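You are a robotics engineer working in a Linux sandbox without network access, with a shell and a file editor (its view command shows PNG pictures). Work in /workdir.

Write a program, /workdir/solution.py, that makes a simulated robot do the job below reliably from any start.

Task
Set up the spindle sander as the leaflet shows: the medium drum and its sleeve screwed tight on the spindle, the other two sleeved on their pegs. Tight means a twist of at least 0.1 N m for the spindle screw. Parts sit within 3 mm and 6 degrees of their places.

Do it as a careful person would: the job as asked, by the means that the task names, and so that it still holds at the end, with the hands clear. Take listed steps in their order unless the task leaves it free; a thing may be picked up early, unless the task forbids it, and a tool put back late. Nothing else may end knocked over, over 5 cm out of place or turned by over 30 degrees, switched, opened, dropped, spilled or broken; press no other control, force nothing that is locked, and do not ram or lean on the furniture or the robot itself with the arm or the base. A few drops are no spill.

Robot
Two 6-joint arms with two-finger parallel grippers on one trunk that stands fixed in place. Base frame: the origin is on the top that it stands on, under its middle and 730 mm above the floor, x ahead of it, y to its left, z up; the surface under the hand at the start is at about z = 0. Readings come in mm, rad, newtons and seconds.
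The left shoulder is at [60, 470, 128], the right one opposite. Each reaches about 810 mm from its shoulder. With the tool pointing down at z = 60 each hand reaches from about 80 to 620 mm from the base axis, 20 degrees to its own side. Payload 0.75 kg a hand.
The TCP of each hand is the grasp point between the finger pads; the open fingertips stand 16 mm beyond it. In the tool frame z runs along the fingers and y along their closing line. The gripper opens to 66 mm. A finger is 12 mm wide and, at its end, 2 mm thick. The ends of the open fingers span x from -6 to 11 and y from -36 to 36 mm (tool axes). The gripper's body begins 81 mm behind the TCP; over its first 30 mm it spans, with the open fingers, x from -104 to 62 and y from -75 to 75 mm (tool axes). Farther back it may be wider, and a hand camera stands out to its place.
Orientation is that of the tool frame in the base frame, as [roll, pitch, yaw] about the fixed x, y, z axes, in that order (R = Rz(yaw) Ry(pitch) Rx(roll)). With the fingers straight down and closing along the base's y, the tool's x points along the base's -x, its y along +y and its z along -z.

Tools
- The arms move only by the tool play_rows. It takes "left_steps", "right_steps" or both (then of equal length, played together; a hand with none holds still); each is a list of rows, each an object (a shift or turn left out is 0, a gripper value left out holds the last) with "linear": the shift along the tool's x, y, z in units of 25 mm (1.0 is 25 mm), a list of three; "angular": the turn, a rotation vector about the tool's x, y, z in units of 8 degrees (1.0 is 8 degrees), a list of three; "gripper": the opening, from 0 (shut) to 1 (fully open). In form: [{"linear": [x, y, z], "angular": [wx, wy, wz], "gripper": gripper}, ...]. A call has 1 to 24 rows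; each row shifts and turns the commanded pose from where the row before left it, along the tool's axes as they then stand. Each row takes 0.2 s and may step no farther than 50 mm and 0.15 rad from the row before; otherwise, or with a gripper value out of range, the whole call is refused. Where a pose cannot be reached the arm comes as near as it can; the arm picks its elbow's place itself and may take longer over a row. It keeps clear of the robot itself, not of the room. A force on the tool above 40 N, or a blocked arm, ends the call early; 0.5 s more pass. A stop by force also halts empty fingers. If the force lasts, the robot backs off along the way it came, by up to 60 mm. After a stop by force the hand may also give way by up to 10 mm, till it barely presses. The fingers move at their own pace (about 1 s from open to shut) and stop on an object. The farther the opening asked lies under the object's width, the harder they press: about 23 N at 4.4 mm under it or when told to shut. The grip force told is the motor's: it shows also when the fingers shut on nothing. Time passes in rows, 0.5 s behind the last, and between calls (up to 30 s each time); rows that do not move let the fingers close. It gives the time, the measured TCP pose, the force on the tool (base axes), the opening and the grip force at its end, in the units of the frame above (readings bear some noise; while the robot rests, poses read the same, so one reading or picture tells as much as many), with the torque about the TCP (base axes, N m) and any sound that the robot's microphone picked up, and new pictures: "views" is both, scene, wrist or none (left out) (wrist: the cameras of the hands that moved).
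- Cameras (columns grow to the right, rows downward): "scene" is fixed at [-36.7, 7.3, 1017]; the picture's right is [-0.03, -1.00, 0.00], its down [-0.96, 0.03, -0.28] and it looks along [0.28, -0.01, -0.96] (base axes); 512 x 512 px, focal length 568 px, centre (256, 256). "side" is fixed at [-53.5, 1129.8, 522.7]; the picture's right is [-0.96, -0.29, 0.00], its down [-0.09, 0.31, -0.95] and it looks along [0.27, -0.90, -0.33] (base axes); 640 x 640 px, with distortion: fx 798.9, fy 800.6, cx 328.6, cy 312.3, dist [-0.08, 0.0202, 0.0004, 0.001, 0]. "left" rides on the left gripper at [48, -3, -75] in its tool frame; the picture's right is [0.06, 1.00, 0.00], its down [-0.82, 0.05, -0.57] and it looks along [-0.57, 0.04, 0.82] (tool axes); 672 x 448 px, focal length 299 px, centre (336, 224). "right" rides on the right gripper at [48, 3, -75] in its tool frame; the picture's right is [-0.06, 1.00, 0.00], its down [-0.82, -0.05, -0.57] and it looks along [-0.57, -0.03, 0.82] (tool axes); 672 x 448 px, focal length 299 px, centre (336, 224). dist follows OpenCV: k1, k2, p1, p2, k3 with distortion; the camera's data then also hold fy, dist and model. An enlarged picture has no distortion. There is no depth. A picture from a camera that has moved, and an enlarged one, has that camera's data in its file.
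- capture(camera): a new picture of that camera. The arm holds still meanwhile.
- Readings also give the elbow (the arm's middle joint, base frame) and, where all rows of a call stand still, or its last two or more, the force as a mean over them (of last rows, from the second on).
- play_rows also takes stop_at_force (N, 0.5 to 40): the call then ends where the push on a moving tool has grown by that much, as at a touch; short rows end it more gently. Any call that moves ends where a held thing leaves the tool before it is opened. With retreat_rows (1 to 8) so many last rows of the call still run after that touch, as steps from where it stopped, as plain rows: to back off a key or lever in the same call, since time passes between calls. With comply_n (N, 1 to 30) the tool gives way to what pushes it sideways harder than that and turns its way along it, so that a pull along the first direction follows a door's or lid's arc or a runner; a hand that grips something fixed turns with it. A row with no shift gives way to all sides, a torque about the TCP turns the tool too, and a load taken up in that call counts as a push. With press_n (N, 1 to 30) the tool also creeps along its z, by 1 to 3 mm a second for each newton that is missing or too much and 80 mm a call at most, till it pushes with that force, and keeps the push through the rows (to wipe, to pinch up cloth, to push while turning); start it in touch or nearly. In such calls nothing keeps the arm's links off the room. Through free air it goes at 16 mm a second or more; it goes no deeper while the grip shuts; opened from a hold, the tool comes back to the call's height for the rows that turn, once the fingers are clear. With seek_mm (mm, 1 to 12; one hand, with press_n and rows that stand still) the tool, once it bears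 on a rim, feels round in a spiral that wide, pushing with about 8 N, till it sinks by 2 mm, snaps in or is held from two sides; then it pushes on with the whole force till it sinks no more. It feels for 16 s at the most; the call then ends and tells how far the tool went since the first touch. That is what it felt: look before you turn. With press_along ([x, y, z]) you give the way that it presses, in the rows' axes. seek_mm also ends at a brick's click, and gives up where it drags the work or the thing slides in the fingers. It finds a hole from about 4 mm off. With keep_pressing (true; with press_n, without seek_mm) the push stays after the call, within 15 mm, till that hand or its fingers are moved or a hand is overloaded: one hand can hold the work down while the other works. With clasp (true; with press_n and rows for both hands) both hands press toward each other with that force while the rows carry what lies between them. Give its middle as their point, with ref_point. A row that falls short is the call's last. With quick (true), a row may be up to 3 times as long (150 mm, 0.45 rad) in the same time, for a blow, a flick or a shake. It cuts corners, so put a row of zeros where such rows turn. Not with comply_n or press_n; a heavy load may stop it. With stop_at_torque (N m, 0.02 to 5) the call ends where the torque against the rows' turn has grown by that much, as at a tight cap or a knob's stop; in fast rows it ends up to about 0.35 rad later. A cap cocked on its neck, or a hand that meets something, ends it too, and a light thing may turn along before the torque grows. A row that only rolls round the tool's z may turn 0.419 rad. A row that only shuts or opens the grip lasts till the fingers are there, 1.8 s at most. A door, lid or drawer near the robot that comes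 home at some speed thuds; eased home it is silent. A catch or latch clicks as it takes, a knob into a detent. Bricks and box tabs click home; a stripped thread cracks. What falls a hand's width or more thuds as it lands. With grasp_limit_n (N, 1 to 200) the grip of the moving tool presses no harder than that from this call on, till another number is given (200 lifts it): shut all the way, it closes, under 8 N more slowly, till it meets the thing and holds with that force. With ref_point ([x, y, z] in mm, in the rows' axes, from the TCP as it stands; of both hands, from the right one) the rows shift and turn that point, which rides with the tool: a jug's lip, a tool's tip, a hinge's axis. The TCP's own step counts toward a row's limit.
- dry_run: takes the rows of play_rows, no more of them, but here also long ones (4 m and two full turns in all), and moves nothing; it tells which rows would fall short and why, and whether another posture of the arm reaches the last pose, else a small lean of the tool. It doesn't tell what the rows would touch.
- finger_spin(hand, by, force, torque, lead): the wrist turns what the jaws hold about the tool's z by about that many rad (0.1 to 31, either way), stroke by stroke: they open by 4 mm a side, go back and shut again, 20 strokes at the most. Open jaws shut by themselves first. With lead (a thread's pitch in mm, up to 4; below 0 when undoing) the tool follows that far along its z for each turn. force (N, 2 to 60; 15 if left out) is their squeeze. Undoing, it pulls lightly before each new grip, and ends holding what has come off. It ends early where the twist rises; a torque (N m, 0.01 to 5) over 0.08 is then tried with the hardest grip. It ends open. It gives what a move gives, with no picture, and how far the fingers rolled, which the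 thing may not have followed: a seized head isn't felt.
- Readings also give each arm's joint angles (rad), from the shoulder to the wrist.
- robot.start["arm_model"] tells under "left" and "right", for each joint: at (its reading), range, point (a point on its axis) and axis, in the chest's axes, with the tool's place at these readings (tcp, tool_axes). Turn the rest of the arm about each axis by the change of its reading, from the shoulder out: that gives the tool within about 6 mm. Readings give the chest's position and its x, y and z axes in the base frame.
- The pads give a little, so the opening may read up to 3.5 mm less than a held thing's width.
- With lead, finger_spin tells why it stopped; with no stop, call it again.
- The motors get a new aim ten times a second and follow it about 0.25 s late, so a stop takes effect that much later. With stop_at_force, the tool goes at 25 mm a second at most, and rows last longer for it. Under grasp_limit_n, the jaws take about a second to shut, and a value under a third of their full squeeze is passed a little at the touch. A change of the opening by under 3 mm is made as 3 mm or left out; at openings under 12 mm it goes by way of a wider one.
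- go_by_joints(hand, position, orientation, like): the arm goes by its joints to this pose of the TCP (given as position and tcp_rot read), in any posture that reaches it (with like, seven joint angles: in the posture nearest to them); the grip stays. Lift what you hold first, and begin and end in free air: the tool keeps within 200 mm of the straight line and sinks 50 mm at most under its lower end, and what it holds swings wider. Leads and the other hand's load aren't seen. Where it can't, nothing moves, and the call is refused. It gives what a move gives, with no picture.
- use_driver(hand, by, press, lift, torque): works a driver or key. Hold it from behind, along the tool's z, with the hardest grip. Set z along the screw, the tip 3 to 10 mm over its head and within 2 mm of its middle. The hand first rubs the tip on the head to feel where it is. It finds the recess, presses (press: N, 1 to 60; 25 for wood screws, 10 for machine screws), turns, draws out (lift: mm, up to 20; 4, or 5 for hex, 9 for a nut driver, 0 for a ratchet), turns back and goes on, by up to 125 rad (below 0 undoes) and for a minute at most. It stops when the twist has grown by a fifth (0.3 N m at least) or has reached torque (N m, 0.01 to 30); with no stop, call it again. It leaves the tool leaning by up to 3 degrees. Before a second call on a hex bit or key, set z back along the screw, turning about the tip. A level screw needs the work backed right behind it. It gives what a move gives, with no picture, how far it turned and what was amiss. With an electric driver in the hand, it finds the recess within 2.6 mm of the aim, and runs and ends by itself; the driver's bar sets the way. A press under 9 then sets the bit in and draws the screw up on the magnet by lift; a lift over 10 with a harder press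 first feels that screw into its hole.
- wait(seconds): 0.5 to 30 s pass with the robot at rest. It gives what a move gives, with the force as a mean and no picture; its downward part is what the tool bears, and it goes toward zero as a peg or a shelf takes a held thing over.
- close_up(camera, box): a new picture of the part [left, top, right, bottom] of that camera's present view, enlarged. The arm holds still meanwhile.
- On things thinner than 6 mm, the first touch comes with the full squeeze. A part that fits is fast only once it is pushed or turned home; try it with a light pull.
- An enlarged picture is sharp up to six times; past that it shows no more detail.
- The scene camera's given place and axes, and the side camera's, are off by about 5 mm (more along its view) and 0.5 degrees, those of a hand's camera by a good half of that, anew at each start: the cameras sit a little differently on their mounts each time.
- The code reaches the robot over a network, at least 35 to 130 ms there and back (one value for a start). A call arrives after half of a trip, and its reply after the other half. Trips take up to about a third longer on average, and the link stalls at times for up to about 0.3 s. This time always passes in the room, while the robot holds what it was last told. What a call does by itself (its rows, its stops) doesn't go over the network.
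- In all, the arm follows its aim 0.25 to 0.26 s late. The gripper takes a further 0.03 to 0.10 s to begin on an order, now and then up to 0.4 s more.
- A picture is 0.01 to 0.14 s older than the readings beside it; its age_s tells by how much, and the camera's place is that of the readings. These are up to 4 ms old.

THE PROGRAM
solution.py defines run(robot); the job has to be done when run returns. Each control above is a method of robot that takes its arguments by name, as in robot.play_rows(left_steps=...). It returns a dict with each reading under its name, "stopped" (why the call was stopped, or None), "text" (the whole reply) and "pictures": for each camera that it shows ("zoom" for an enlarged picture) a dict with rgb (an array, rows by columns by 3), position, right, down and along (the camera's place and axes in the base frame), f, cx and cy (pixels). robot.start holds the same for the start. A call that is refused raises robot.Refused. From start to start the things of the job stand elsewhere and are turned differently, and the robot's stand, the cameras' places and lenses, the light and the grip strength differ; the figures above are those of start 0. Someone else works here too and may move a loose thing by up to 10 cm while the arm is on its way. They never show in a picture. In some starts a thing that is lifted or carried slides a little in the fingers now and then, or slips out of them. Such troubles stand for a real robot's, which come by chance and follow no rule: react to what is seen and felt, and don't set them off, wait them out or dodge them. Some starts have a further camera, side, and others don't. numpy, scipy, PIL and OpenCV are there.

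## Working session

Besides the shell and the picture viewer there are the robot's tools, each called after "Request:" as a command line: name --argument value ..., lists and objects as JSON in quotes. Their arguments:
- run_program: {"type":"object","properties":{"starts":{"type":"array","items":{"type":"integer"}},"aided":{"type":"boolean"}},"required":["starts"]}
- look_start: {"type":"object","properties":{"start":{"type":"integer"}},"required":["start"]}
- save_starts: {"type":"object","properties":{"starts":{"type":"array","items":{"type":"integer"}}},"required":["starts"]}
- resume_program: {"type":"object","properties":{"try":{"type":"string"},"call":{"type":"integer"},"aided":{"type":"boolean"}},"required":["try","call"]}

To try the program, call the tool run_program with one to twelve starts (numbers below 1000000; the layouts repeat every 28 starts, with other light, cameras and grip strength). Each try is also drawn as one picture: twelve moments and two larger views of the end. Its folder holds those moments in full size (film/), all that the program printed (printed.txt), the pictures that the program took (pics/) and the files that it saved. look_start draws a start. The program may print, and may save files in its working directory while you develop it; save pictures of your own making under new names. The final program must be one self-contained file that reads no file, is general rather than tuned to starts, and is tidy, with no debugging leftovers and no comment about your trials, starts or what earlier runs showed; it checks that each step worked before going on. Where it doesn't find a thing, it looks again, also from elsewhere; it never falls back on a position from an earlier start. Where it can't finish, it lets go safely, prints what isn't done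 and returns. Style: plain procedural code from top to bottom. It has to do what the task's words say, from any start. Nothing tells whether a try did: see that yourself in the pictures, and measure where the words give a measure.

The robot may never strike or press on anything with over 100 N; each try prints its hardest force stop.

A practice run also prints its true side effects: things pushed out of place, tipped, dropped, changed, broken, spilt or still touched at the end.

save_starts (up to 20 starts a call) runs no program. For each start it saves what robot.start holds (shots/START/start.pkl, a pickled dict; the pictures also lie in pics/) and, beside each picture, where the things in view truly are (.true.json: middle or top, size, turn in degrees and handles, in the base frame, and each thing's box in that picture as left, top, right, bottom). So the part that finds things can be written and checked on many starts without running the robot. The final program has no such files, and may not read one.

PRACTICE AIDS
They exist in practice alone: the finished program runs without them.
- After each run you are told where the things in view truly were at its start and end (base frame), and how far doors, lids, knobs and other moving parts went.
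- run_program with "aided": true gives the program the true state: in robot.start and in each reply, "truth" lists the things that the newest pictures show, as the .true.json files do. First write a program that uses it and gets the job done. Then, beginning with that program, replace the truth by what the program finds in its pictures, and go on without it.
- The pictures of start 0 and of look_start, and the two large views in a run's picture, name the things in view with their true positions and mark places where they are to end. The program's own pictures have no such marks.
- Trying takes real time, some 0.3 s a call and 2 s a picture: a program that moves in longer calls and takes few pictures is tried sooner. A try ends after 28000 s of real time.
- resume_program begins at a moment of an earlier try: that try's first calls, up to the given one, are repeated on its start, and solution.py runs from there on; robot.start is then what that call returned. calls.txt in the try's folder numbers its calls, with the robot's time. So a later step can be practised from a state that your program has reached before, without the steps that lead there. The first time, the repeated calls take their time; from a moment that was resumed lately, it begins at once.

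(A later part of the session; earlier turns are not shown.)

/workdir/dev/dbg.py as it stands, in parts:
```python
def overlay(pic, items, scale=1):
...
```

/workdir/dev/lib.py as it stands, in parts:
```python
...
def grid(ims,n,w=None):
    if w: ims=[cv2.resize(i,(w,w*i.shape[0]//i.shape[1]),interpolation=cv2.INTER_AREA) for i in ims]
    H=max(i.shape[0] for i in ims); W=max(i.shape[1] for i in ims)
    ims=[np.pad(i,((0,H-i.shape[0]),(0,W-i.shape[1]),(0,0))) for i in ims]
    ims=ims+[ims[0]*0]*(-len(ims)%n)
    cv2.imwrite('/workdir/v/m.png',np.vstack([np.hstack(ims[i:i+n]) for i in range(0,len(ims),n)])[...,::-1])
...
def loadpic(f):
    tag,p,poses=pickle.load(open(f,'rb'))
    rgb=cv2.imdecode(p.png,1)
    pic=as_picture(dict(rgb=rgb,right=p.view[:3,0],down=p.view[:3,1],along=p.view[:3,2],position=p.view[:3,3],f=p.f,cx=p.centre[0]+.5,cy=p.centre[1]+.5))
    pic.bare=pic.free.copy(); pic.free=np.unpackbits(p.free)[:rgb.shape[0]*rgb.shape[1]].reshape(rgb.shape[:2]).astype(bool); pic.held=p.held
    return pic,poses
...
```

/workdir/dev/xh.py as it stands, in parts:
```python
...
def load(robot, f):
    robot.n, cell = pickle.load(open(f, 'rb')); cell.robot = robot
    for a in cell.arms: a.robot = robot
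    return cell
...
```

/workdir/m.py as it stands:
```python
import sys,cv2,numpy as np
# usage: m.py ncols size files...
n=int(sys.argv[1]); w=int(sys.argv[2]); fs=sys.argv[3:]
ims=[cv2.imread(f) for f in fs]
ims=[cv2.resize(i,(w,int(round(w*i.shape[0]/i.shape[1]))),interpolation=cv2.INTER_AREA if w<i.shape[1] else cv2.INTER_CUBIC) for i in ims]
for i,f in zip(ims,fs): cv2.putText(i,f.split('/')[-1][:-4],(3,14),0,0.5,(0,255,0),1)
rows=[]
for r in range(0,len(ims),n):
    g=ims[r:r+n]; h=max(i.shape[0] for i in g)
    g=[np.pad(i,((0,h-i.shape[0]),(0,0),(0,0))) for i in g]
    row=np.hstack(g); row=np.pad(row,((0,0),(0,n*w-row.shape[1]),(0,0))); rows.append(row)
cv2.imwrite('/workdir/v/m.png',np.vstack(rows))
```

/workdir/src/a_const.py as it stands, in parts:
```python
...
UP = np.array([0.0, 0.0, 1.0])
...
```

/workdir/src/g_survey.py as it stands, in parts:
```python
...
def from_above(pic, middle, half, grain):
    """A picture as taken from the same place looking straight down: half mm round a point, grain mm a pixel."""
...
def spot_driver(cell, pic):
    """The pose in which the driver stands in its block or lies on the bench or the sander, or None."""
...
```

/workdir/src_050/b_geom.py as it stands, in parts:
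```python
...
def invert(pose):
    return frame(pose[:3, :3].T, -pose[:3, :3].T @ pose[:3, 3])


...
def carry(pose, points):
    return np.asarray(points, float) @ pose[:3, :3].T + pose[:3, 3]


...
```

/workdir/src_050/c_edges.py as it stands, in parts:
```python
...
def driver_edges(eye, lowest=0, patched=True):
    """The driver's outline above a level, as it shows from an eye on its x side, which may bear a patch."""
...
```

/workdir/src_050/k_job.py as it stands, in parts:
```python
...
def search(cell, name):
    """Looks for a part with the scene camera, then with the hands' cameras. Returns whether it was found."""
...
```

Request:
run_program --starts '[201,192,196,199,203,180,184,188]' --aided true

```text
start 201: the program ran to its end; ended at 1390 s after 689 calls; force stops 1, the hardest at 48 N; side effects: none; picture: runs/051_start201/film.png
truly, at the start (base frame, mm): spindle sander middle [296.0, -50.0, 82.0], turned -90.0 degrees; bottom washer middle [370.0, 143.0, 23.0], turned -90.0 degrees; medium rubber drum middle [448.0, 207.0, 47.0], turned 113.0 degrees; medium sanding sleeve middle [433.0, 43.0, 47.0], turned 38.0 degrees; small rubber drum middle [131.0, -75.0, 13.0], turned -89.0 degrees; small sanding sleeve middle [206.0, -228.0, 47.0], turned -10.0 degrees; large rubber drum middle [470.0, -140.0, 47.0], turned -156.0 degrees; large sanding sleeve middle [331.0, -300.0, 47.0], turned 9.0 degrees; throat ring middle [364.0, 228.0, 26.0], turned -90.0 degrees; clamp disc middle [469.0, -257.0, 17.0], turned 78.0 degrees; spindle screw middle [234.0, 138.0, 16.0], turned -113.0 degrees; spindle sander board middle [336.0, -47.0, 12.0], turned -90.0 degrees; electric cross screwdriver middle [437.0, -386.0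, 171.0], turned -90.0 degrees; spindle sander leaflet middle [625.0, -168.0, 133.0], turned -87.0 degrees; way bar (green end pushed in: it drives in; red: o middle [433.0, -386.0, 120.0], slid to 5.0 (shut -5.0, open 5.0); electric cross screwdriver shaft middle [438.0, -386.0, 67.0], turned to -0.0 degrees (shut 0.0, open 360.0)
truly, at the end (base frame, mm): spindle sander middle [296.0, -50.0, 82.0], turned -90.0 degrees; bottom washer middle [370.0, 143.0, 23.0], turned -90.0 degrees; medium rubber drum middle [448.0, 207.0, 47.0], turned 113.0 degrees; medium sanding sleeve middle [434.0, 43.0, 47.0], turned 38.0 degrees; small rubber drum middle [131.0, -75.0, 13.0], turned -89.0 degrees; small sanding sleeve middle [206.0, -228.0, 47.0], turned -10.0 degrees; large rubber drum middle [470.0, -140.0, 47.0], turned -156.0 degrees; large sanding sleeve middle [317.0, -294.0, 47.0], turned 8.0 degrees; throat ring middle [376.0, 200.0, 21.0], turned -123.0 degrees; clamp disc middle [469.0, -257.0, 17.0], turned 78.0 degrees; spindle screw middle [234.0, 138.0, 16.0], turned -113.0 degrees; electric cross screwdriver middle [300.0, 251.0, 38.0], turned 179.0 degrees; way bar (green end pushed in: it drives in; red: o middle [250.0, 257.0, 31.0], slid to 5.0 (shut -5.0, open 5.0); electric cross screwdriver shaft middle [197.0, 253.0, 24.0], turned to 0.7 degrees (shut 0.0, open 360.0); spindle sander board middle [336.0, -47.0, 12.0], turned -90.0 degrees; tool block middle [433.0, -390.0, 47.0], turned -89.0 degrees
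truly, parts that move: way bar (green end pushed in: it drives in; red: o slides from -5 (shut) to 5 (open) mm: 5 at the start, 5 to 5 on the way, 5 at the end; electric cross screwdriver shaft turns from 0 (shut) to 360 (open) degrees: -0 at the start, -0 to 0.8 on the way, 0.7 at the end
cycle 1 recovered 271
cycle 2 recovered 361
cycle 3 recovered 829
cycle 4 FAILED 1390

start 192: the program ran to its end; ended at 800 s after 395 calls; force stops 0; side effects: none; picture: runs/051_start192/film.png
truly, at the start (base frame, mm): spindle sander middle [325.0, -75.0, 82.0], turned -87.0 degrees; bottom washer middle [389.0, 121.0, 23.0], turned -87.0 degrees; medium rubber drum middle [288.0, 216.0, 47.0], turned 63.0 degrees; medium sanding sleeve middle [503.0, 241.0, 47.0], turned -110.0 degrees; small rubber drum middle [355.0, -328.0, 47.0], turned 132.0 degrees; small sanding sleeve middle [510.0, -47.0, 47.0], turned 23.0 degrees; large rubber drum middle [388.0, -418.0, 47.0], turned 123.0 degrees; large sanding sleeve middle [479.0, -216.0, 47.0], turned -107.0 degrees; throat ring middle [379.0, 206.0, 26.0], turned -87.0 degrees; clamp disc middle [283.0, -342.0, 17.0], turned 105.0 degrees; spindle screw middle [214.0, -15.0, 16.0], turned -136.0 degrees; spindle sander board middle [365.0, -70.0, 12.0], turned -87.0 degrees; electric cross screwdriver middle [483.0, -404.0, 171.0], turned -87.0 degrees; way bar (green end pushed in: it drives in; red: o middle [479.0, -404.0, 120.0], slid to 5.0 (shut -5.0, open 5.0); electric cross screwdriver shaft middle [484.0, -404.0, 67.0], turned to -0.0 degrees (shut 0.0, open 360.0); tool block middle [485.0, -404.0, 47.0], turned -87.0 degrees
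truly, at the end (base frame, mm): spindle sander middle [325.0, -75.0, 82.0], turned -87.0 degrees; bottom washer middle [389.0, 121.0, 23.0], turned -87.0 degrees; medium rubber drum middle [288.0, 216.0, 47.0], turned 63.0 degrees; medium sanding sleeve middle [503.0, 241.0, 47.0], turned -110.0 degrees; small rubber drum middle [355.0, -328.0, 47.0], turned 132.0 degrees; small sanding sleeve middle [510.0, -47.0, 47.0], turned 23.0 degrees; large rubber drum middle [388.0, -418.0, 47.0], turned 123.0 degrees; large sanding sleeve middle [434.0, -130.0, 47.0], turned -130.0 degrees; throat ring middle [379.0, 206.0, 26.0], turned -87.0 degrees; clamp disc middle [283.0, -342.0, 17.0], turned 105.0 degrees; spindle screw middle [214.0, -15.0, 16.0], turned -136.0 degrees; electric cross screwdriver middle [478.0, -402.0, 171.0], turned 94.0 degrees; way bar (green end pushed in: it drives in; red: o middle [484.0, -403.0, 121.0], slid to 5.0 (shut -5.0, open 5.0); electric cross screwdriver shaft middle [480.0, -404.0, 67.0], turned to -167.8 degrees (shut 0.0, open 360.0); tool block middle [480.0, -404.0, 47.0], turned -87.0 degrees; spindle sander board middle [365.0, -70.0, 12.0], turned -87.0 degrees
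truly, parts that move: way bar (green end pushed in: it drives in; red: o slides from -5 (shut) to 5 (open) mm: 5 at the start, 5 to 5 on the way, 5 at the end; electric cross screwdriver shaft turns from 0 (shut) to 360 (open) degrees: -0 at the start, -167.8 to -0 on the way, -167.8 at the end
cycle 1 recovered 264
cycle 2 recovered 353
cycle 3 recovered 530
cycle 4 recovered 765
in block True

start 196: the program ran to its end; ended at 570 s after 283 calls; force stops 0; side effects: none; picture: runs/051_start196/film.png
truly, at the start (base frame, mm): spindle sander middle [281.0, -39.0, 82.0], turned -89.0 degrees; bottom washer middle [354.0, 155.0, 23.0], turned -89.0 degrees; medium rubber drum middle [425.0, -26.0, 47.0], turned 12.0 degrees; medium sanding sleeve middle [310.0, 324.0, 47.0], turned -42.0 degrees; small rubber drum middle [164.0, -151.0, 47.0], turned 176.0 degrees; small sanding sleeve middle [293.0, -229.0, 47.0], turned 69.0 degrees; large rubber drum middle [180.0, -250.0, 47.0], turned 97.0 degrees; large sanding sleeve middle [416.0, -250.0, 47.0], turned -121.0 degrees; throat ring middle [348.0, 239.0, 26.0], turned -89.0 degrees; clamp disc middle [266.0, -321.0, 17.0], turned 31.0 degrees; spindle screw middle [266.0, 268.0, 16.0], turned 11.0 degrees; electric cross screwdriver middle [424.0, -374.0, 171.0], turned -89.0 degrees; way bar (green end pushed in: it drives in; red: o middle [419.0, -374.0, 120.0], slid to 5.0 (shut -5.0, open 5.0); spindle sander board middle [321.0, -36.0, 12.0], turned -89.0 degrees; electric cross screwdriver shaft middle [425.0, -375.0, 67.0], turned to -0.0 degrees (shut 0.0, open 360.0); tool block middle [425.0, -375.0, 47.0], turned -89.0 degrees
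truly, at the end (base frame, mm): spindle sander middle [281.0, -39.0, 82.0], turned -89.0 degrees; bottom washer middle [354.0, 155.0, 23.0], turned -89.0 degrees; medium rubber drum middle [436.0, 326.0, 31.0], turned -179.0 degrees; medium sanding sleeve middle [310.0, 324.0, 47.0], turned -42.0 degrees; small rubber drum middle [164.0, -151.0, 47.0], turned 176.0 degrees; small sanding sleeve middle [236.0, -189.0, 27.0], turned -94.0 degrees; large rubber drum middle [180.0, -250.0, 47.0], turned 97.0 degrees; large sanding sleeve middle [350.0, -672.0, 28.0], turned -90.0 degrees; throat ring middle [348.0, 239.0, 26.0], turned -89.0 degrees; clamp disc middle [266.0, -321.0, 17.0], turned 31.0 degrees; spindle screw middle [266.0, 268.0, 16.0], turned 11.0 degrees; electric cross screwdriver middle [400.0, -32.0, 33.0], turned -11.0 degrees; spindle sander board middle [321.0, -36.0, 12.0], turned -89.0 degrees; way bar (green end pushed in: it drives in; red: o middle [390.0, -82.0, 38.0], slid to 5.0 (shut -5.0, open 5.0); electric cross screwdriver shaft middle [380.0, -134.0, 33.0], turned to 0.2 degrees (shut 0.0, open 360.0); spindle sander leaflet middle [601.0, 17.0, 133.0], turned -91.0 degrees
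truly, parts that move: way bar (green end pushed in: it drives in; red: o slides from -5 (shut) to 5 (open) mm: 5 at the start, 5 to 5 on the way, 5 at the end; electric cross screwdriver shaft turns from 0 (shut) to 360 (open) degrees: -0 at the start, -0 to 0.4 on the way, 0.2 at the end
cycle 1 recovered 186
cycle 2 recovered 271
cycle 3 recovered 355
cycle 4 FAILED 567

start 199: the program ran to its end; ended at 1077 s after 507 calls; force stops 0; side effects: none; picture: runs/051_start199/film.png
truly, at the start (base frame, mm): spindle sander middle [227.0, 38.0, 82.0], turned -105.0 degrees; bottom washer middle [393.0, 162.0, 23.0], turned -92.0 degrees; medium rubber drum middle [484.0, 331.0, 47.0], turned -163.0 degrees; medium sanding sleeve middle [463.0, -9.0, 47.0], turned -157.0 degrees; small rubber drum middle [370.0, -353.0, 47.0], turned -63.0 degrees; small sanding sleeve middle [337.0, -158.0, 47.0], turned 133.0 degrees; large rubber drum middle [442.0, -134.0, 47.0], turned 59.0 degrees; large sanding sleeve middle [470.0, -237.0, 47.0], turned -157.0 degrees; throat ring middle [391.0, 247.0, 26.0], turned -92.0 degrees; clamp disc middle [231.0, -207.0, 17.0], turned -158.0 degrees; spindle screw middle [472.0, -77.0, 16.0], turned 20.0 degrees; spindle sander board middle [351.0, -26.0, 12.0], turned -92.0 degrees; electric cross screwdriver middle [436.0, -369.0, 171.0], turned -92.0 degrees; way bar (green end pushed in: it drives in; red: o middle [431.0, -369.0, 120.0], slid to 5.0 (shut -5.0, open 5.0); electric cross screwdriver shaft middle [437.0, -370.0, 67.0], turned to -0.0 degrees (shut 0.0, open 360.0); tool block middle [437.0, -370.0, 47.0], turned -92.0 degrees
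truly, at the end (base frame, mm): spindle sander middle [227.0, 38.0, 82.0], turned -105.0 degrees; bottom washer middle [393.0, 162.0, 23.0], turned -92.0 degrees; medium rubber drum middle [484.0, 331.0, 47.0], turned -163.0 degrees; medium sanding sleeve middle [538.0, 176.0, 21.0], turned -2.0 degrees; small rubber drum middle [370.0, -353.0, 47.0], turned -63.0 degrees; small sanding sleeve middle [337.0, -158.0, 47.0], turned 133.0 degrees; large rubber drum middle [442.0, -134.0, 47.0], turned 59.0 degrees; large sanding sleeve middle [479.0, -232.0, 47.0], turned -159.0 degrees; throat ring middle [388.0, 251.0, 26.0], turned -92.0 degrees; clamp disc middle [231.0, -207.0, 17.0], turned -158.0 degrees; spindle screw middle [373.0, -31.0, 16.0], turned 169.0 degrees; electric cross screwdriver shaft middle [503.0, 144.0, 42.0], turned to -186.3 degrees (shut 0.0, open 360.0); way bar (green end pushed in: it drives in; red: o middle [507.0, 90.0, 39.0], slid to 5.0 (shut -5.0, open 5.0); electric cross screwdriver middle [519.0, 42.0, 32.0], turned 178.0 degrees; spindle sander board middle [351.0, -26.0, 12.0], turned -92.0 degrees; spindle sander leaflet middle [662.0, 15.0, 133.0], turned -90.0 degrees
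truly, parts that move: way bar (green end pushed in: it drives in; red: o slides from -5 (shut) to 5 (open) mm: 5 at the start, 5 to 5 on the way, 5 at the end; electric cross screwdriver shaft turns from 0 (shut) to 360 (open) degrees: -0 at the start, -186.3 to -0 on the way, -186.3 at the end
cycle 1 recovered 278
The driver slipped out of the fingers.
cycle 2 recovered 526
cycle 3 recovered 771
The driver slipped out of the fingers.
cycle 4 FAILED 1074

start 203: the program ran to its end; ended at 383 s after 145 calls; force stops 0; side effects: none; picture: runs/051_start203/film.png
truly, at the start (base frame, mm): spindle sander middle [291.0, 53.0, 82.0], turned -90.0 degrees; bottom washer middle [366.0, 245.0, 23.0], turned -90.0 degrees; medium rubber drum middle [479.0, 388.0, 47.0], turned -174.0 degrees; medium sanding sleeve middle [453.0, 98.0, 47.0], turned 73.0 degrees; small rubber drum middle [180.0, 86.0, 47.0], turned 88.0 degrees; small sanding sleeve middle [354.0, -286.0, 47.0], turned -91.0 degrees; large rubber drum middle [447.0, -21.0, 47.0], turned -172.0 degrees; large sanding sleeve middle [279.0, -182.0, 47.0], turned -34.0 degrees; throat ring middle [361.0, 330.0, 26.0], turned -90.0 degrees; clamp disc middle [459.0, -92.0, 17.0], turned 140.0 degrees; spindle screw middle [429.0, 150.0, 16.0], turned 49.0 degrees; electric cross screwdriver middle [430.0, -284.0, 171.0], turned -90.0 degrees; way bar (green end pushed in: it drives in; red: o middle [426.0, -284.0, 120.0], slid to 5.0 (shut -5.0, open 5.0); electric cross screwdriver shaft middle [431.0, -285.0, 67.0], turned to -0.0 degrees (shut 0.0, open 360.0); tool block middle [431.0, -285.0, 47.0], turned -90.0 degrees; spindle sander board middle [331.0, 55.0, 12.0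], turned -90.0 degrees
truly, at the end (base frame, mm): spindle sander middle [291.0, 53.0, 82.0], turned -90.0 degrees; bottom washer middle [366.0, 245.0, 23.0], turned -90.0 degrees; medium rubber drum middle [479.0, 388.0, 47.0], turned -174.0 degrees; medium sanding sleeve middle [515.0, 99.0, 41.0], turned 70.0 degrees; small rubber drum middle [180.0, 86.0, 47.0], turned 88.0 degrees; small sanding sleeve middle [354.0, -286.0, 47.0], turned -91.0 degrees; large rubber drum middle [391.0, -164.0, 47.0], turned -135.0 degrees; large sanding sleeve middle [279.0, -182.0, 47.0], turned -34.0 degrees; throat ring middle [361.0, 330.0, 26.0], turned -90.0 degrees; clamp disc middle [459.0, -92.0, 17.0], turned 140.0 degrees; spindle screw middle [429.0, 150.0, 16.0], turned 49.0 degrees; electric cross screwdriver middle [402.0, 62.0, 33.0], turned -111.0 degrees; way bar (green end pushed in: it drives in; red: o middle [390.0, 13.0, 33.0], slid to 5.0 (shut -5.0, open 5.0); spindle sander board middle [331.0, 55.0, 12.0], turned -90.0 degrees; electric cross screwdriver shaft middle [387.0, -41.0, 33.0], turned to -168.7 degrees (shut 0.0, open 360.0); spindle sander leaflet middle [619.0, 57.0, 133.0], turned -89.0 degrees
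truly, parts that move: way bar (green end pushed in: it drives in; red: o slides from -5 (shut) to 5 (open) mm: 5 at the start, 5 to 5 on the way, 5 at the end; electric cross screwdriver shaft turns from 0 (shut) to 360 (open) degrees: -0 at the start, -168.7 to -0 on the way, -168.7 at the end
cycle 1 FAILED 380

start 180: the program ran to its end; ended at 266 s after 121 calls; force stops 0; side effects: none; picture: runs/051_start180/film.png
truly, at the start (base frame, mm): spindle sander middle [326.0, -31.0, 82.0], turned -90.0 degrees; bottom washer middle [402.0, 161.0, 23.0], turned -90.0 degrees; medium rubber drum middle [266.0, 170.0, 47.0], turned -112.0 degrees; medium sanding sleeve middle [476.0, 39.0, 47.0], turned 59.0 degrees; small rubber drum middle [397.0, -267.0, 47.0], turned -148.0 degrees; small sanding sleeve middle [307.0, -241.0, 47.0], turned 144.0 degrees; large rubber drum middle [253.0, -308.0, 47.0], turned -95.0 degrees; large sanding sleeve middle [483.0, -188.0, 47.0], turned -97.0 degrees; throat ring middle [398.0, 246.0, 26.0], turned -90.0 degrees; clamp disc middle [326.0, -333.0, 17.0], turned -66.0 degrees; spindle screw middle [340.0, 288.0, 16.0], turned -168.0 degrees; spindle sander board middle [366.0, -29.0, 12.0], turned -90.0 degrees; electric cross screwdriver middle [463.0, -369.0, 171.0], turned -90.0 degrees; way bar (green end pushed in: it drives in; red: o middle [458.0, -369.0, 120.0], slid to 5.0 (shut -5.0, open 5.0); electric cross screwdriver shaft middle [463.0, -370.0, 67.0], turned to -0.0 degrees (shut 0.0, open 360.0); tool block middle [464.0, -370.0, 47.0], turned -90.0 degrees
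truly, at the end (base frame, mm): spindle sander middle [326.0, -31.0, 82.0], turned -90.0 degrees; bottom washer middle [402.0, 161.0, 23.0], turned -90.0 degrees; medium rubber drum middle [266.0, 170.0, 47.0], turned -112.0 degrees; medium sanding sleeve middle [490.0, 188.0, 47.0], turned -19.0 degrees; small rubber drum middle [397.0, -267.0, 47.0], turned -148.0 degrees; small sanding sleeve middle [307.0, -241.0, 47.0], turned 144.0 degrees; large rubber drum middle [253.0, -308.0, 47.0], turned -95.0 degrees; large sanding sleeve middle [483.0, -188.0, 47.0], turned -97.0 degrees; throat ring middle [398.0, 246.0, 26.0], turned -90.0 degrees; clamp disc middle [326.0, -333.0, 17.0], turned -66.0 degrees; spindle screw middle [340.0, 288.0, 16.0], turned -168.0 degrees; electric cross screwdriver middle [447.0, 31.0, 33.0], turned 7.0 degrees; way bar (green end pushed in: it drives in; red: o middle [453.0, -19.0, 38.0], slid to 5.0 (shut -5.0, open 5.0); spindle sander board middle [366.0, -29.0, 12.0], turned -90.0 degrees; electric cross screwdriver shaft middle [459.0, -72.0, 33.0], turned to -87.0 degrees (shut 0.0, open 360.0); tool block middle [460.0, -370.0, 47.0], turned -90.0 degrees
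truly, parts that move: way bar (green end pushed in: it drives in; red: o slides from -5 (shut) to 5 (open) mm: 5 at the start, 5 to 5 on the way, 5 at the end; electric cross screwdriver shaft turns from 0 (shut) to 360 (open) degrees: -0 at the start, -87.2 to -0 on the way, -87 at the end
cycle 1 FAILED 264

start 184: the program ran to its end; ended at 511 s after 244 calls; force stops 0; side effects: none; picture: runs/051_start184/film.png
truly, at the start (base frame, mm): spindle sander middle [189.0, -46.0, 80.0], turned -85.0 degrees; bottom washer middle [349.0, 113.0, 23.0], turned -89.0 degrees; medium rubber drum middle [396.0, 288.0, 47.0], turned -172.0 degrees; medium sanding sleeve middle [450.0, 91.0, 47.0], turned 12.0 degrees; small rubber drum middle [163.0, -231.0, 47.0], turned 44.0 degrees; small sanding sleeve middle [341.0, -267.0, 47.0], turned -171.0 degrees; large rubber drum middle [440.0, -282.0, 47.0], turned -15.0 degrees; large sanding sleeve middle [423.0, -45.0, 47.0], turned 49.0 degrees; throat ring middle [342.0, 198.0, 26.0], turned -89.0 degrees; clamp disc middle [352.0, -410.0, 17.0], turned 138.0 degrees; spindle screw middle [414.0, -217.0, 16.0], turned 1.0 degrees; electric cross screwdriver middle [424.0, -415.0, 171.0], turned -89.0 degrees; way bar (green end pushed in: it drives in; red: o middle [419.0, -415.0, 120.0], slid to 5.0 (shut -5.0, open 5.0); electric cross screwdriver shaft middle [425.0, -415.0, 67.0], turned to -0.0 degrees (shut 0.0, open 360.0); tool block middle [425.0, -415.0, 47.0], turned -89.0 degrees; spindle sander board middle [318.0, -78.0, 12.0], turned -89.0 degrees
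truly, at the end (base frame, mm): spindle sander middle [189.0, -46.0, 80.0], turned -85.0 degrees; bottom washer middle [349.0, 113.0, 23.0], turned -89.0 degrees; medium rubber drum middle [396.0, 288.0, 47.0], turned -172.0 degrees; medium sanding sleeve middle [450.0, 91.0, 47.0], turned 12.0 degrees; small rubber drum middle [163.0, -231.0, 47.0], turned 44.0 degrees; small sanding sleeve middle [341.0, -267.0, 47.0], turned -171.0 degrees; large rubber drum middle [441.0, -277.0, 47.0], turned -16.0 degrees; large sanding sleeve middle [423.0, -45.0, 47.0], turned 49.0 degrees; throat ring middle [342.0, 198.0, 26.0], turned -89.0 degrees; clamp disc middle [352.0, -410.0, 17.0], turned 138.0 degrees; spindle screw middle [501.0, -272.0, 4.0], turned 179.0 degrees; electric cross screwdriver middle [421.0, -420.0, 171.0], turned 180.0 degrees; way bar (green end pushed in: it drives in; red: o middle [421.0, -425.0, 120.0], slid to -5.0 (shut -5.0, open 5.0); electric cross screwdriver shaft middle [421.0, -419.0, 67.0], turned to -197.2 degrees (shut 0.0, open 360.0); tool block middle [421.0, -419.0, 47.0], turned -87.0 degrees
truly, parts that move: way bar (green end pushed in: it drives in; red: o slides from -5 (shut) to 5 (open) mm: 5 at the start, -5 to 5 on the way, -5 at the end; electric cross screwdriver shaft turns from 0 (shut) to 360 (open) degrees: -0 at the start, -197.2 to -0 on the way, -197.2 at the end
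cycle 1 recovered 198
cycle 2 recovered 283
cycle 3 recovered 367
cycle 4 recovered 474
in block True

start 188: the program ran to its end; ended at 402 s after 209 calls; force stops 0; side effects: none; picture: runs/051_start188/film.png
truly, at the start (base frame, mm): spindle sander middle [389.0, 21.0, 82.0], turned -179.0 degrees; bottom washer middle [391.0, 175.0, 23.0], turned -89.0 degrees; medium rubber drum middle [510.0, 333.0, 47.0], turned -82.0 degrees; medium sanding sleeve middle [433.0, 333.0, 47.0], turned 14.0 degrees; small rubber drum middle [361.0, -320.0, 47.0], turned 139.0 degrees; small sanding sleeve middle [223.0, -254.0, 47.0], turned -83.0 degrees; large rubber drum middle [327.0, -105.0, 47.0], turned 102.0 degrees; large sanding sleeve middle [443.0, -226.0, 47.0], turned 34.0 degrees; throat ring middle [385.0, 260.0, 26.0], turned -89.0 degrees; clamp disc middle [218.0, -108.0, 17.0], turned 61.0 degrees; spindle screw middle [489.0, 175.0, 16.0], turned 26.0 degrees; spindle sander board middle [358.0, -15.0, 12.0], turned -89.0 degrees; electric cross screwdriver middle [461.0, -353.0, 171.0], turned -89.0 degrees; way bar (green end pushed in: it drives in; red: o middle [457.0, -353.0, 120.0], slid to 5.0 (shut -5.0, open 5.0); spindle sander leaflet middle [650.0, -138.0, 133.0], turned -92.0 degrees; electric cross screwdriver shaft middle [462.0, -354.0, 67.0], turned to -0.0 degrees (shut 0.0, open 360.0)
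truly, at the end (base frame, mm): spindle sander middle [389.0, 21.0, 82.0], turned -179.0 degrees; bottom washer middle [391.0, 175.0, 23.0], turned -89.0 degrees; medium rubber drum middle [510.0, 333.0, 47.0], turned -82.0 degrees; medium sanding sleeve middle [433.0, 333.0, 47.0], turned 14.0 degrees; small rubber drum middle [361.0, -320.0, 47.0], turned 139.0 degrees; small sanding sleeve middle [223.0, -254.0, 47.0], turned -83.0 degrees; large rubber drum middle [327.0, -105.0, 47.0], turned 102.0 degrees; large sanding sleeve middle [340.0, -215.0, 47.0], turned 37.0 degrees; throat ring middle [385.0, 260.0, 26.0], turned -89.0 degrees; clamp disc middle [218.0, -108.0, 17.0], turned 61.0 degrees; spindle screw middle [489.0, 175.0, 16.0], turned 26.0 degrees; tool block middle [457.0, -355.0, 47.0], turned -89.0 degrees; electric cross screwdriver middle [539.0, -172.0, 27.0], turned -176.0 degrees; way bar (green end pushed in: it drives in; red: o middle [538.0, -121.0, 31.0], slid to 5.0 (shut -5.0, open 5.0); spindle sander leaflet middle [656.0, -138.0, 133.0], turned -91.0 degrees; electric cross screwdriver shaft middle [532.0, -68.0, 27.0], turned to -0.1 degrees (shut 0.0, open 360.0)
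truly, parts that move: way bar (green end pushed in: it drives in; red: o slides from -5 (shut) to 5 (open) mm: 5 at the start, 5 to 5 on the way, 5 at the end; electric cross screwdriver shaft turns from 0 (shut) to 360 (open) degrees: -0 at the start, -0.1 to -0 on the way, -0.1 at the end
cycle 1 recovered 176
cycle 2 recovered 258
cycle 3 FAILED 399
```

```bash
cd /workdir; f(){ awk -v k="$2" '$0 ~ "^DROP driver "k{p=1} p{print} p&&/^RESULT/{exit}' runs/051_start$1/log.txt | grep "^TRUTH\|=====\|sight\|plan\|at driver\|width\|STOP\|put down\|RESULT\|ADRIFT\|REFUSE" | sed "s/TRUTH.*'driver', \(\[[^]]*\]\).*' shaft', \(\[[^]]*\]\), \(\[[^]]*\]\).*/TRUTH \1 \2 \3/" | sed 's/  */ /g' | cut -c1-${3:-125}; }; echo 201c3; f 201 3 | head -42; echo 201c4; f 201 4 | head -24
```

```text
201c3
TRUTH [368.0, -314.0, 33.0] [440.0, -239.0, 33.0] [-0.69, -0.72, 0.0]
===== driver 0 [ 356.83 -327.45 32.27] [-0.68 -0.73 -0.06] 395.5
 sight 47 0.89 [ 359.49 -326.2 33.64] [-0.68 -0.74 -0. ] [-0.03 0.02 1. ]
plan driver 39.1 right False [ 16.24 0. 138.94] [-0.88 0. 0.47] 1.0 421.4
 at driver [-0.38 -0.85 -0.52] [ 1. -0.1 1.6]
 width -0.5
put down driver [ 248.17 -308.23 33. ] [ 0.5 -0.87 0. ] 4.548267321443914
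===== driver 1 [ 297.78 -450.84 33.02] [0.87 0.46 0.18] 473.0
 sight 52 0.67 [ 268.27 -444.22 124.63] [ 0.58 0.21 -0.79] [0.54 0.62 0.56]
plan driver 13.4 right False [ 3.64 0. 165.19] [-0.97 0. 0.24] -1.0 495.5
 at driver [1.08 0.24 1.09] [0.7 0.6 0.7]
 width -42.0
===== driver 2 [ 309.51 -436.75 33.05] [-0.1 0.98 0.18] 527.1
 sight 61 0.46 [ 317.71 -422.3 23.49] [-0.21 0.5 0.84] [ 0.31 -0.78 0.54]
plan driver 5.1 right True [ 3.64 0. 160.81] [-0.97 0. -0.24] 1.0 549.5
 at driver [ 0.56 -4.34 -2.01] [2.8 1.3 3.5]
 width 2.4
===== driver 3 [ 302.86 -440.32 33.04] [ 0.17 0.99 -0. ] 588.5
 sight 70 0.55 [ 280.38 -434.41 143.8 ] [ 0.25 0.46 -0.85] [0.74 0.48 0.47]
plan driver 15.2 right False [ 4.06 0. 164.24] [-0.88 0. 0.47] -1.0 611.1
 at driver [ 0.7 -1.59 1.02] [ 1.1 -1.1 1.9]
 width -42.0
===== driver 4 [ 303.26 -439.79 33.06] [ 0.11 0.99 -0. ] 641.4
 sight 79 0.47 [ 296.85 -431.14 94.3 ] [-0.13 0.49 0.86] [-0.33 -0.84 0.43]
plan driver 5.0 right True [ 3.64 0. 160.81] [-0.97 0. -0.24] 1.0 664.4
 at driver [ 0.7 -2.31 0.37] [1.9 0.8 2.5]
 width 4.8
===== driver 5 [ 291.11 -445.39 33.04] [ 0.37 0.91 -0.18] 703.8
 sight 88 0.48 [ 276.06 -433.23 130.09] [ 0.34 0.43 -0.84] [0.82 0.3 0.49]
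plan driver 4.6 right True [ 3.64 0. 160.81] [-0.97 0. -0.24] 1.0 727.3
STOP 749.0 right stopped in row 8 (right hand): the force on the tool passed its limit at 48 N (the readings are from after t
 at driver [-26.82 -0.72 5.08] [-2.5 2. 5.1]
 width -42.0
===== driver 6 [ 307.57 -487.39 24.02] [ 0.12 -0.98 -0.16] 789.9
 sight 95 0.69 [ 308.21 -492.04 21.35] [ 0.09 -1. 0.03] [0.01 0.03 1. ]
plan driver 5.0 right True [ 3.64 0. 160.81] [-0.97 0. -0.24] 1.0 800.2
 at driver [ 0.79 -0.2 -1.7 ] [ 0.8 -0.7 1.1]
 width -0.2
RESULT 3 True 828.9
201c4
TRUTH
===== driver 0 [503.07 -66.75 21. ] [ 0.88 -0.48 0.01] 874.2
 sight 101 0.67 [486.17 -57.16 35.11] [ 0.89 -0.31 -0.33] [0.35 0.01 0.94]
plan driver 24.5 left False [ 19.16 -0. 182.19] [-0.56 0. 0.83] -1.0 899.7
 at driver [-0.51 1.97 -3.01] [ 2.3 -1.8 1.1]
 width -0.5
put down driver [124.68 255.68 33. ] [1. 0. 0.] 8.943924114176744
===== driver 1 [318.98 257.24 32.92] [ 0.99 -0.01 0.16] 971.7
 sight 106 0.9 [314.8 255.29 44.94] [ 0.98 -0.01 0.19] [-0.19 0.01 0.98]
plan driver 13.6 left False [ 3.64 0. 165.19] [-0.97 0. 0.24] -1.0 997.4
 at driver [ 1.15 0.95 -1.99] [ 1.2 -0.2 2.4]
 width -0.2
put down driver [144.68 255.94 33. ] [1. 0. 0.] 16.75562108967789
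===== driver 2 [326.05 260.3 34.46] [1. 0.05 0.03] 1043.3
 sight 111 0.92 [321.82 255.06 42.11] [ 0.98 -0.01 0.19] [-0.19 0.07 0.98]
plan driver 13.9 left False [ 3.64 0. 160.81] [-0.97 0. -0.24] 1.0 1065.5
 at driver [-0.29 1.51 -0.53] [0. 0.2 1.5]
 width -0.5
put down driver [144.68 255.94 33. ] [1. 0. 0.] 19.317289799240637
===== driver 3 [325.83 261.26 34.47] [1. 0.05 0.03] 1116.3
 sight 116 0.91 [321.9 256.1 42.46] [ 0.98 -0. 0.18] [-0.18 0.07 0.98]
plan driver 13.9 left False [ 3.64 0. 165.19] [-0.97 0. 0.24] -1.0 1139.3
 at driver [-0.38 1.28 0.87] [ 0.2 -0.5 0.8]
 width -0.5
```

```bash
cd /workdir && r=runs/051_start201; python3 m.py 3 520 $r/d052_sight.jpg $r/d061_sight.jpg $r/d070_sight.jpg $r/d095_sight.jpg $r/d101_sight.jpg $r/d106_sight.jpg; f(){ awk -v k="$2" '$0 ~ "^DROP driver "k{p=1} p{print} p&&/^RESULT/{exit}' runs/051_start$1/log.txt | grep "^TRUTH\|=====\|sight\|plan\|at driver\|width\|STOP\|put down\|RESULT\|ADRIFT\|REFUSE" | sed "s/TRUTH.*'driver', \(\[[^]]*\]\).*' shaft', \(\[[^]]*\]\), \(\[[^]]*\]\).*/TRUTH \1 \2 \3/" | sed 's/  */ /g' | cut -c1-${3:-110}; }; for a in "199 2" "199 4" "188 3" "196 4" "203 1"; do echo "## $a"; f $a | head -15; done
```

```text
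## 199 2
TRUTH
===== driver 0 [403. -49.62 33.05] [ 0.72 -0.69 -0.05] 317.6
 sight 26 0.63 [396.43 -46.36 44.7 ] [ 0.69 -0.67 -0.27] [ 0.2 -0.19 0.96]
plan driver 8.4 right True [ 3. 0. 150.] [-1. 0. -0.] 1.0 343.4
 at driver [-0.18 0.84 0.55] [1.6 1.2 0.6]
 width -0.4
STOP 378.7 right stopped in row 15 (right hand): the held thing left the tool; the commanded pose is now the m
===== driver 1 [392.17 -53.98 32.26] [ 0.61 -0.77 0.17] 391.9
 sight 34 0.67 [393.72 -59.8 33.73] [ 0.58 -0.68 -0.45] [ 0.28 -0.35 0.89]
plan driver 15.5 right False [ 3.64 0. 165.19] [-0.97 0. 0.24] -1.0 420.6
 at driver [-0.32 0.34 -0.58] [1. 1.6 0.6]
 width -0.4
put down driver [ 427.4 -265.79 33. ] [-1. 0. 0.] 4.303321925482013
===== driver 2 [ 250.45 -268.71 35.35] [-0.99 0. 0.16] 477.5
 sight 39 0.88 [ 248.93 -267.31 35.32] [-1. -0. 0.01] [ 0.01 -0.01 1. ]
## 199 4
TRUTH
===== driver 0 [538.81 -18.59 21.62] [ 0.1 -0.98 0.16] 802.3
 sight 61 0.78 [544.02 -13.63 13.79] [ 0.12 -0.99 0.04] [-0.43 -0.02 0.9 ]
plan driver 33.6 right False [ 19.06 0. 161.76] [-0.88 0. -0.47] 1.0 827.0
 at driver [ 1.98 -5.72 -2.15] [-5.4 -3.4 0.8]
 width -0.2
put down driver [ 252.71 -493.33 33. ] [0. 1. 0.] 4.360391344090239
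STOP 854.9 right stopped in row 5 (right hand): the held thing left the tool; the commanded pose is now the me
===== driver 1 [486.52 7.25 34.15] [ 0.18 -0.98 -0.01] 869.3
 sight 72 0.63 [481.18 11.79 33.47] [ 0.15 -0.98 0.14] [-0.49 0.05 0.87]
plan driver 6.5 right True [ 3.64 0. 170.81] [-0.97 0. -0.24] 1.0 894.7
 at driver [-6.85 4.15 -2.48] [-3.3 -5.3 5.9]
 width -42.0
===== driver 2 [522.27 19.83 21.95] [ 0.11 -0.98 0.17] 942.3
 sight 81 0.8 [518.1 15.69 27.91] [ 0.14 -0.99 -0.08] [ 0.46 -0. 0.89]
## 188 3
TRUTH
===== driver 0 [ 551.86 -208.4 20.85] [-0.04 -1. 0.03] 298.0
 sight 34 0.71 [ 539.65 -204.94 23.73] [-0.02 -0.99 0.12] [0.43 0.1 0.9 ]
plan driver inf left False [ 0.22 0. 138.76] [-0.74 0. 0.67] 1.0 323.1
plan large sleeve 7.1 right 0 323.1 [ 0. 0. 1. 336.62 -215.98 12. ]
 width -2.1 7.4
put down large sleeve [ 336.62 -215.98 12. ] [0. 0. 1.] 0.5504922347320217
===== driver 1 [ 551.95 -205.77 20.75] [-0.02 -1. -0.03] 372.7
 sight 39 0.74 [ 546.17 -197.03 15.49] [-0.05 -0.98 0.18] [-0.8 0.14 0.59]
plan driver inf left False [ 0.22 0. 138.76] [-0.74 0. 0.67] 1.0 399.4
RESULT 3 False 399.4
## 196 4
TRUTH
===== driver 0 [405.3 -6.6 32.67] [0.12 0.98 0.18] 384.1
 sight 42 0.69 [400.57 -7.02 37.71] [0.2 0.98 0. ] [ 0.23 -0.05 0.97]
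plan driver 28.2 right False [ 18.64 0. 165.19] [-0.97 0. 0.24] -1.0 407.5
 at driver [ 1.9 -5.27 3.85] [3. 2.6 0.5]
 width 3.5
===== driver 1 [406.91 -6.73 32.42] [0.12 0.98 0.17] 451.8
 sight 51 0.68 [400.04 -5.15 40.4 ] [0.17 0.98 0.08] [-0.03 -0.07 1. ]
plan driver inf left False [ 0.22 0. 138.76] [-0.74 0. 0.67] 1.0 477.4
plan medium drum 24.0 left -90 477.4 [ 0. 1. 0. 435.93 289.42 31.05]
 width -1.6 11.2
put down medium drum [435.93 289.42 31.05] [0. 1. 0.] 0.6634858276811277
===== driver 2 [404.64 -9.6 34.21] [ 0.25 0.96 -0.12] 542.5
 sight 56 0.73 [400.69 -6.14 39.95] [0.19 0.98 0.06] [-0.1 -0.04 0.99]
plan driver inf left False [ 0.22 0. 138.76] [-0.74 0. 0.67] 1.0 567.4
## 203 1
TRUTH
===== driver 0 [401.27 97.81 33.5 ] [ 0.2 0.97 -0.15] 139.8
 sight 15 0.83 [400.19 88.54 34.61] [0.14 0.99 0.06] [-0.03 -0.06 1. ]
plan driver inf left False [ 0.22 0. 138.76] [-0.74 0. 0.67] 1.0 169.9
plan medium sleeve 7.7 left 0 169.9 [ 0. 0. 1. 203.89 256.49 12. ]
===== driver 1 [401.09 97.69 34.28] [0.1 0.98 0.18] 198.4
 sight 18 0.81 [403.66 102.54 24.13] [0.13 0.98 0.14] [ 0.05 -0.15 0.99]
plan driver inf left False [ 0.22 0. 138.76] [-0.74 0. 0.67] 1.0 226.5
plan screw 17.4 left -20 226.5 [ 0.49 0.86 0.15 276.67 406.84 14.87]
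===== driver 2 [401.66 97.92 32.59] [ 0.17 0.98 -0.07] 253.9
 sight 21 0.77 [399.44 88.32 34.37] [0.14 0.99 0.06] [-0.03 -0.06 1. ]
plan driver inf left False [ 0.22 0. 138.76] [-0.74 0. 0.67] 1.0 283.0
plan large drum 7.8 right 15 283.0 [ 0. 0. 1. 387.22 -162.07 12. ]
 width -1.8 13.0
put down large drum [ 387.22 -162.07 12. ] [0. 0. 1.] 0.7554253821731048
```

View /workdir/v/m.png

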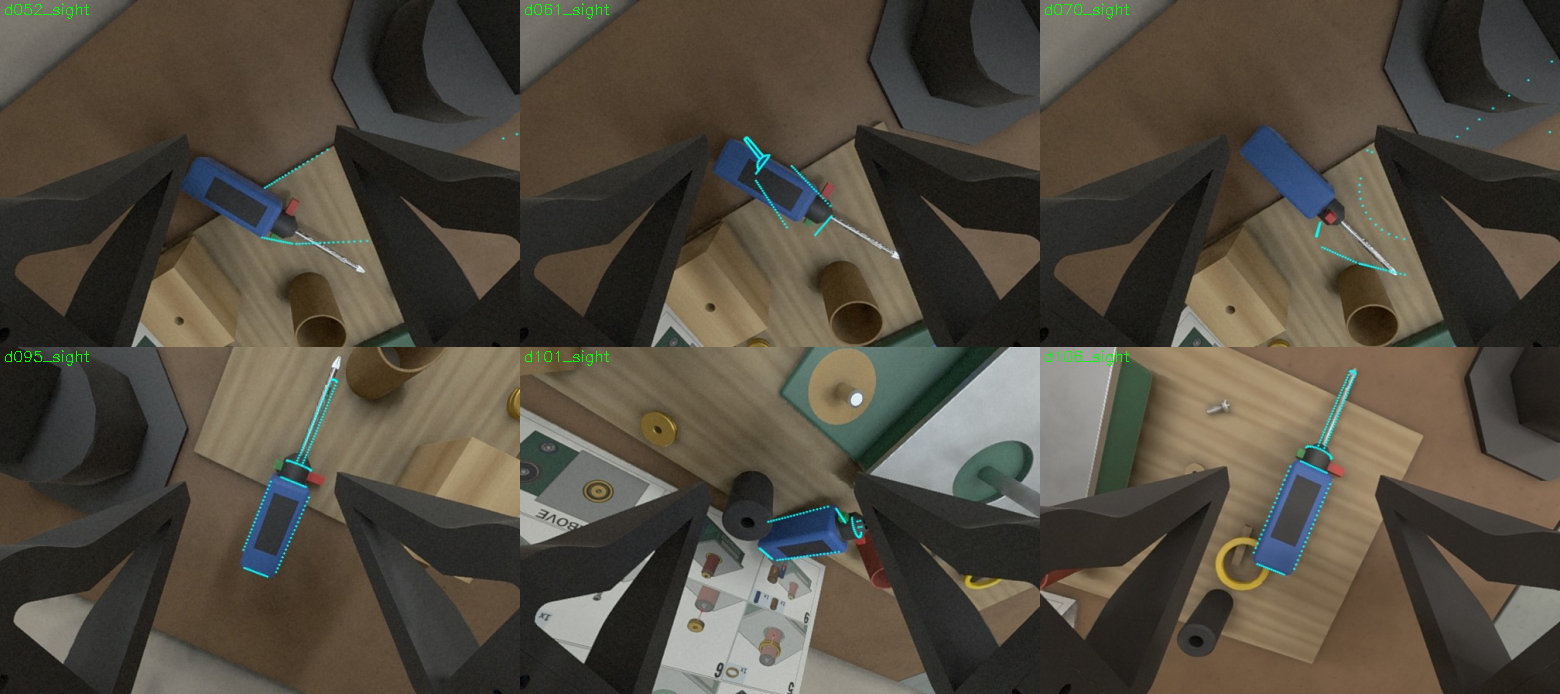

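```bash
cd /workdir && cat > dev/dset.py <<'EOF'
import re,ast
def dset(pattern='051_*'):
    out=[]
    for r in sorted(glob.glob('/workdir/runs/'+pattern)):
        truth=None; k=0; bench=None
        for l in open(r+'/log.txt'):
            if l.startswith('DROP driver'): k=int(l.split()[2])
            if l.startswith('TRUTH') and 'end' not in l[:10]:
                m=re.search(r"' shaft', (\[[^]]*\]), (\[[^]]*\])",l); truth=None
                if m: c,a=map(np.array,map(ast.literal_eval,m.groups())); truth=(c+129*a,a)
            if l.startswith('survey'): bench=r+'/bench%d.pkl'%float(l.split()[1])
            if l.startswith('  sight'):
                out.append(Record(run=r,k=k,bench=bench,sight=r+'/d%03d.pkl'%int(l.split()[1]),truth=truth,tag=r[-3:]+'c%d/%s'%(k,l.split()[1]))); truth=None
    return out
def cell_of(s):
    return pickle.load(open(s.run+'/drop%d.pkl'%s.k,'rb'))[1]
EOF
cat > /tmp/s3.py <<'EOF'
exec(open('/workdir/dev/lib.py').read()); exec(open('/workdir/dev/dset.py').read())
log=lambda *a:None
D=dset(); print(len(D),sum(s.truth is not None for s in D)); ims=[]
for s in D:
    if s.tag in ('201c3/52','201c3/61','201c3/70','201c3/95','201c4/101','199c2/26','188c3/34','196c4/42'):
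        pic,_=loadpic(s.bench); cell=cell_of(s); d=spot_driver(cell,pic); m=carry(d,150*UP)
        near=from_above(pic,m,140,0.7); near.rgb=np.clip(near.image*(0.5+0.5*near.free[...,None]),0,255).astype(np.uint8)
        ims.append(overlay(near,[(invert(near.view)@d,lambda e:driver_edges(e,0,False),False)]))
grid(ims,4)
EOF
python3 /tmp/s3.py
```

```text
57 9Traceback (most recent call last):
  File "/tmp/s3.py", line 6, in <module>
    pic,_=loadpic(s.bench); cell=cell_of(s); d=spot_driver(cell,pic); m=carry(d,150*UP)
                                                                        ~~~~~^^^^^^^^^^
  File "/workdir/src/b_geom.py", line 33, in carry
    return np.asarray(points, float) @ pose[:3, :3].T + pose[:3, 3]
                                       ~~~~^^^^^^^^
TypeError: 'NoneType' object is not subscriptable
```

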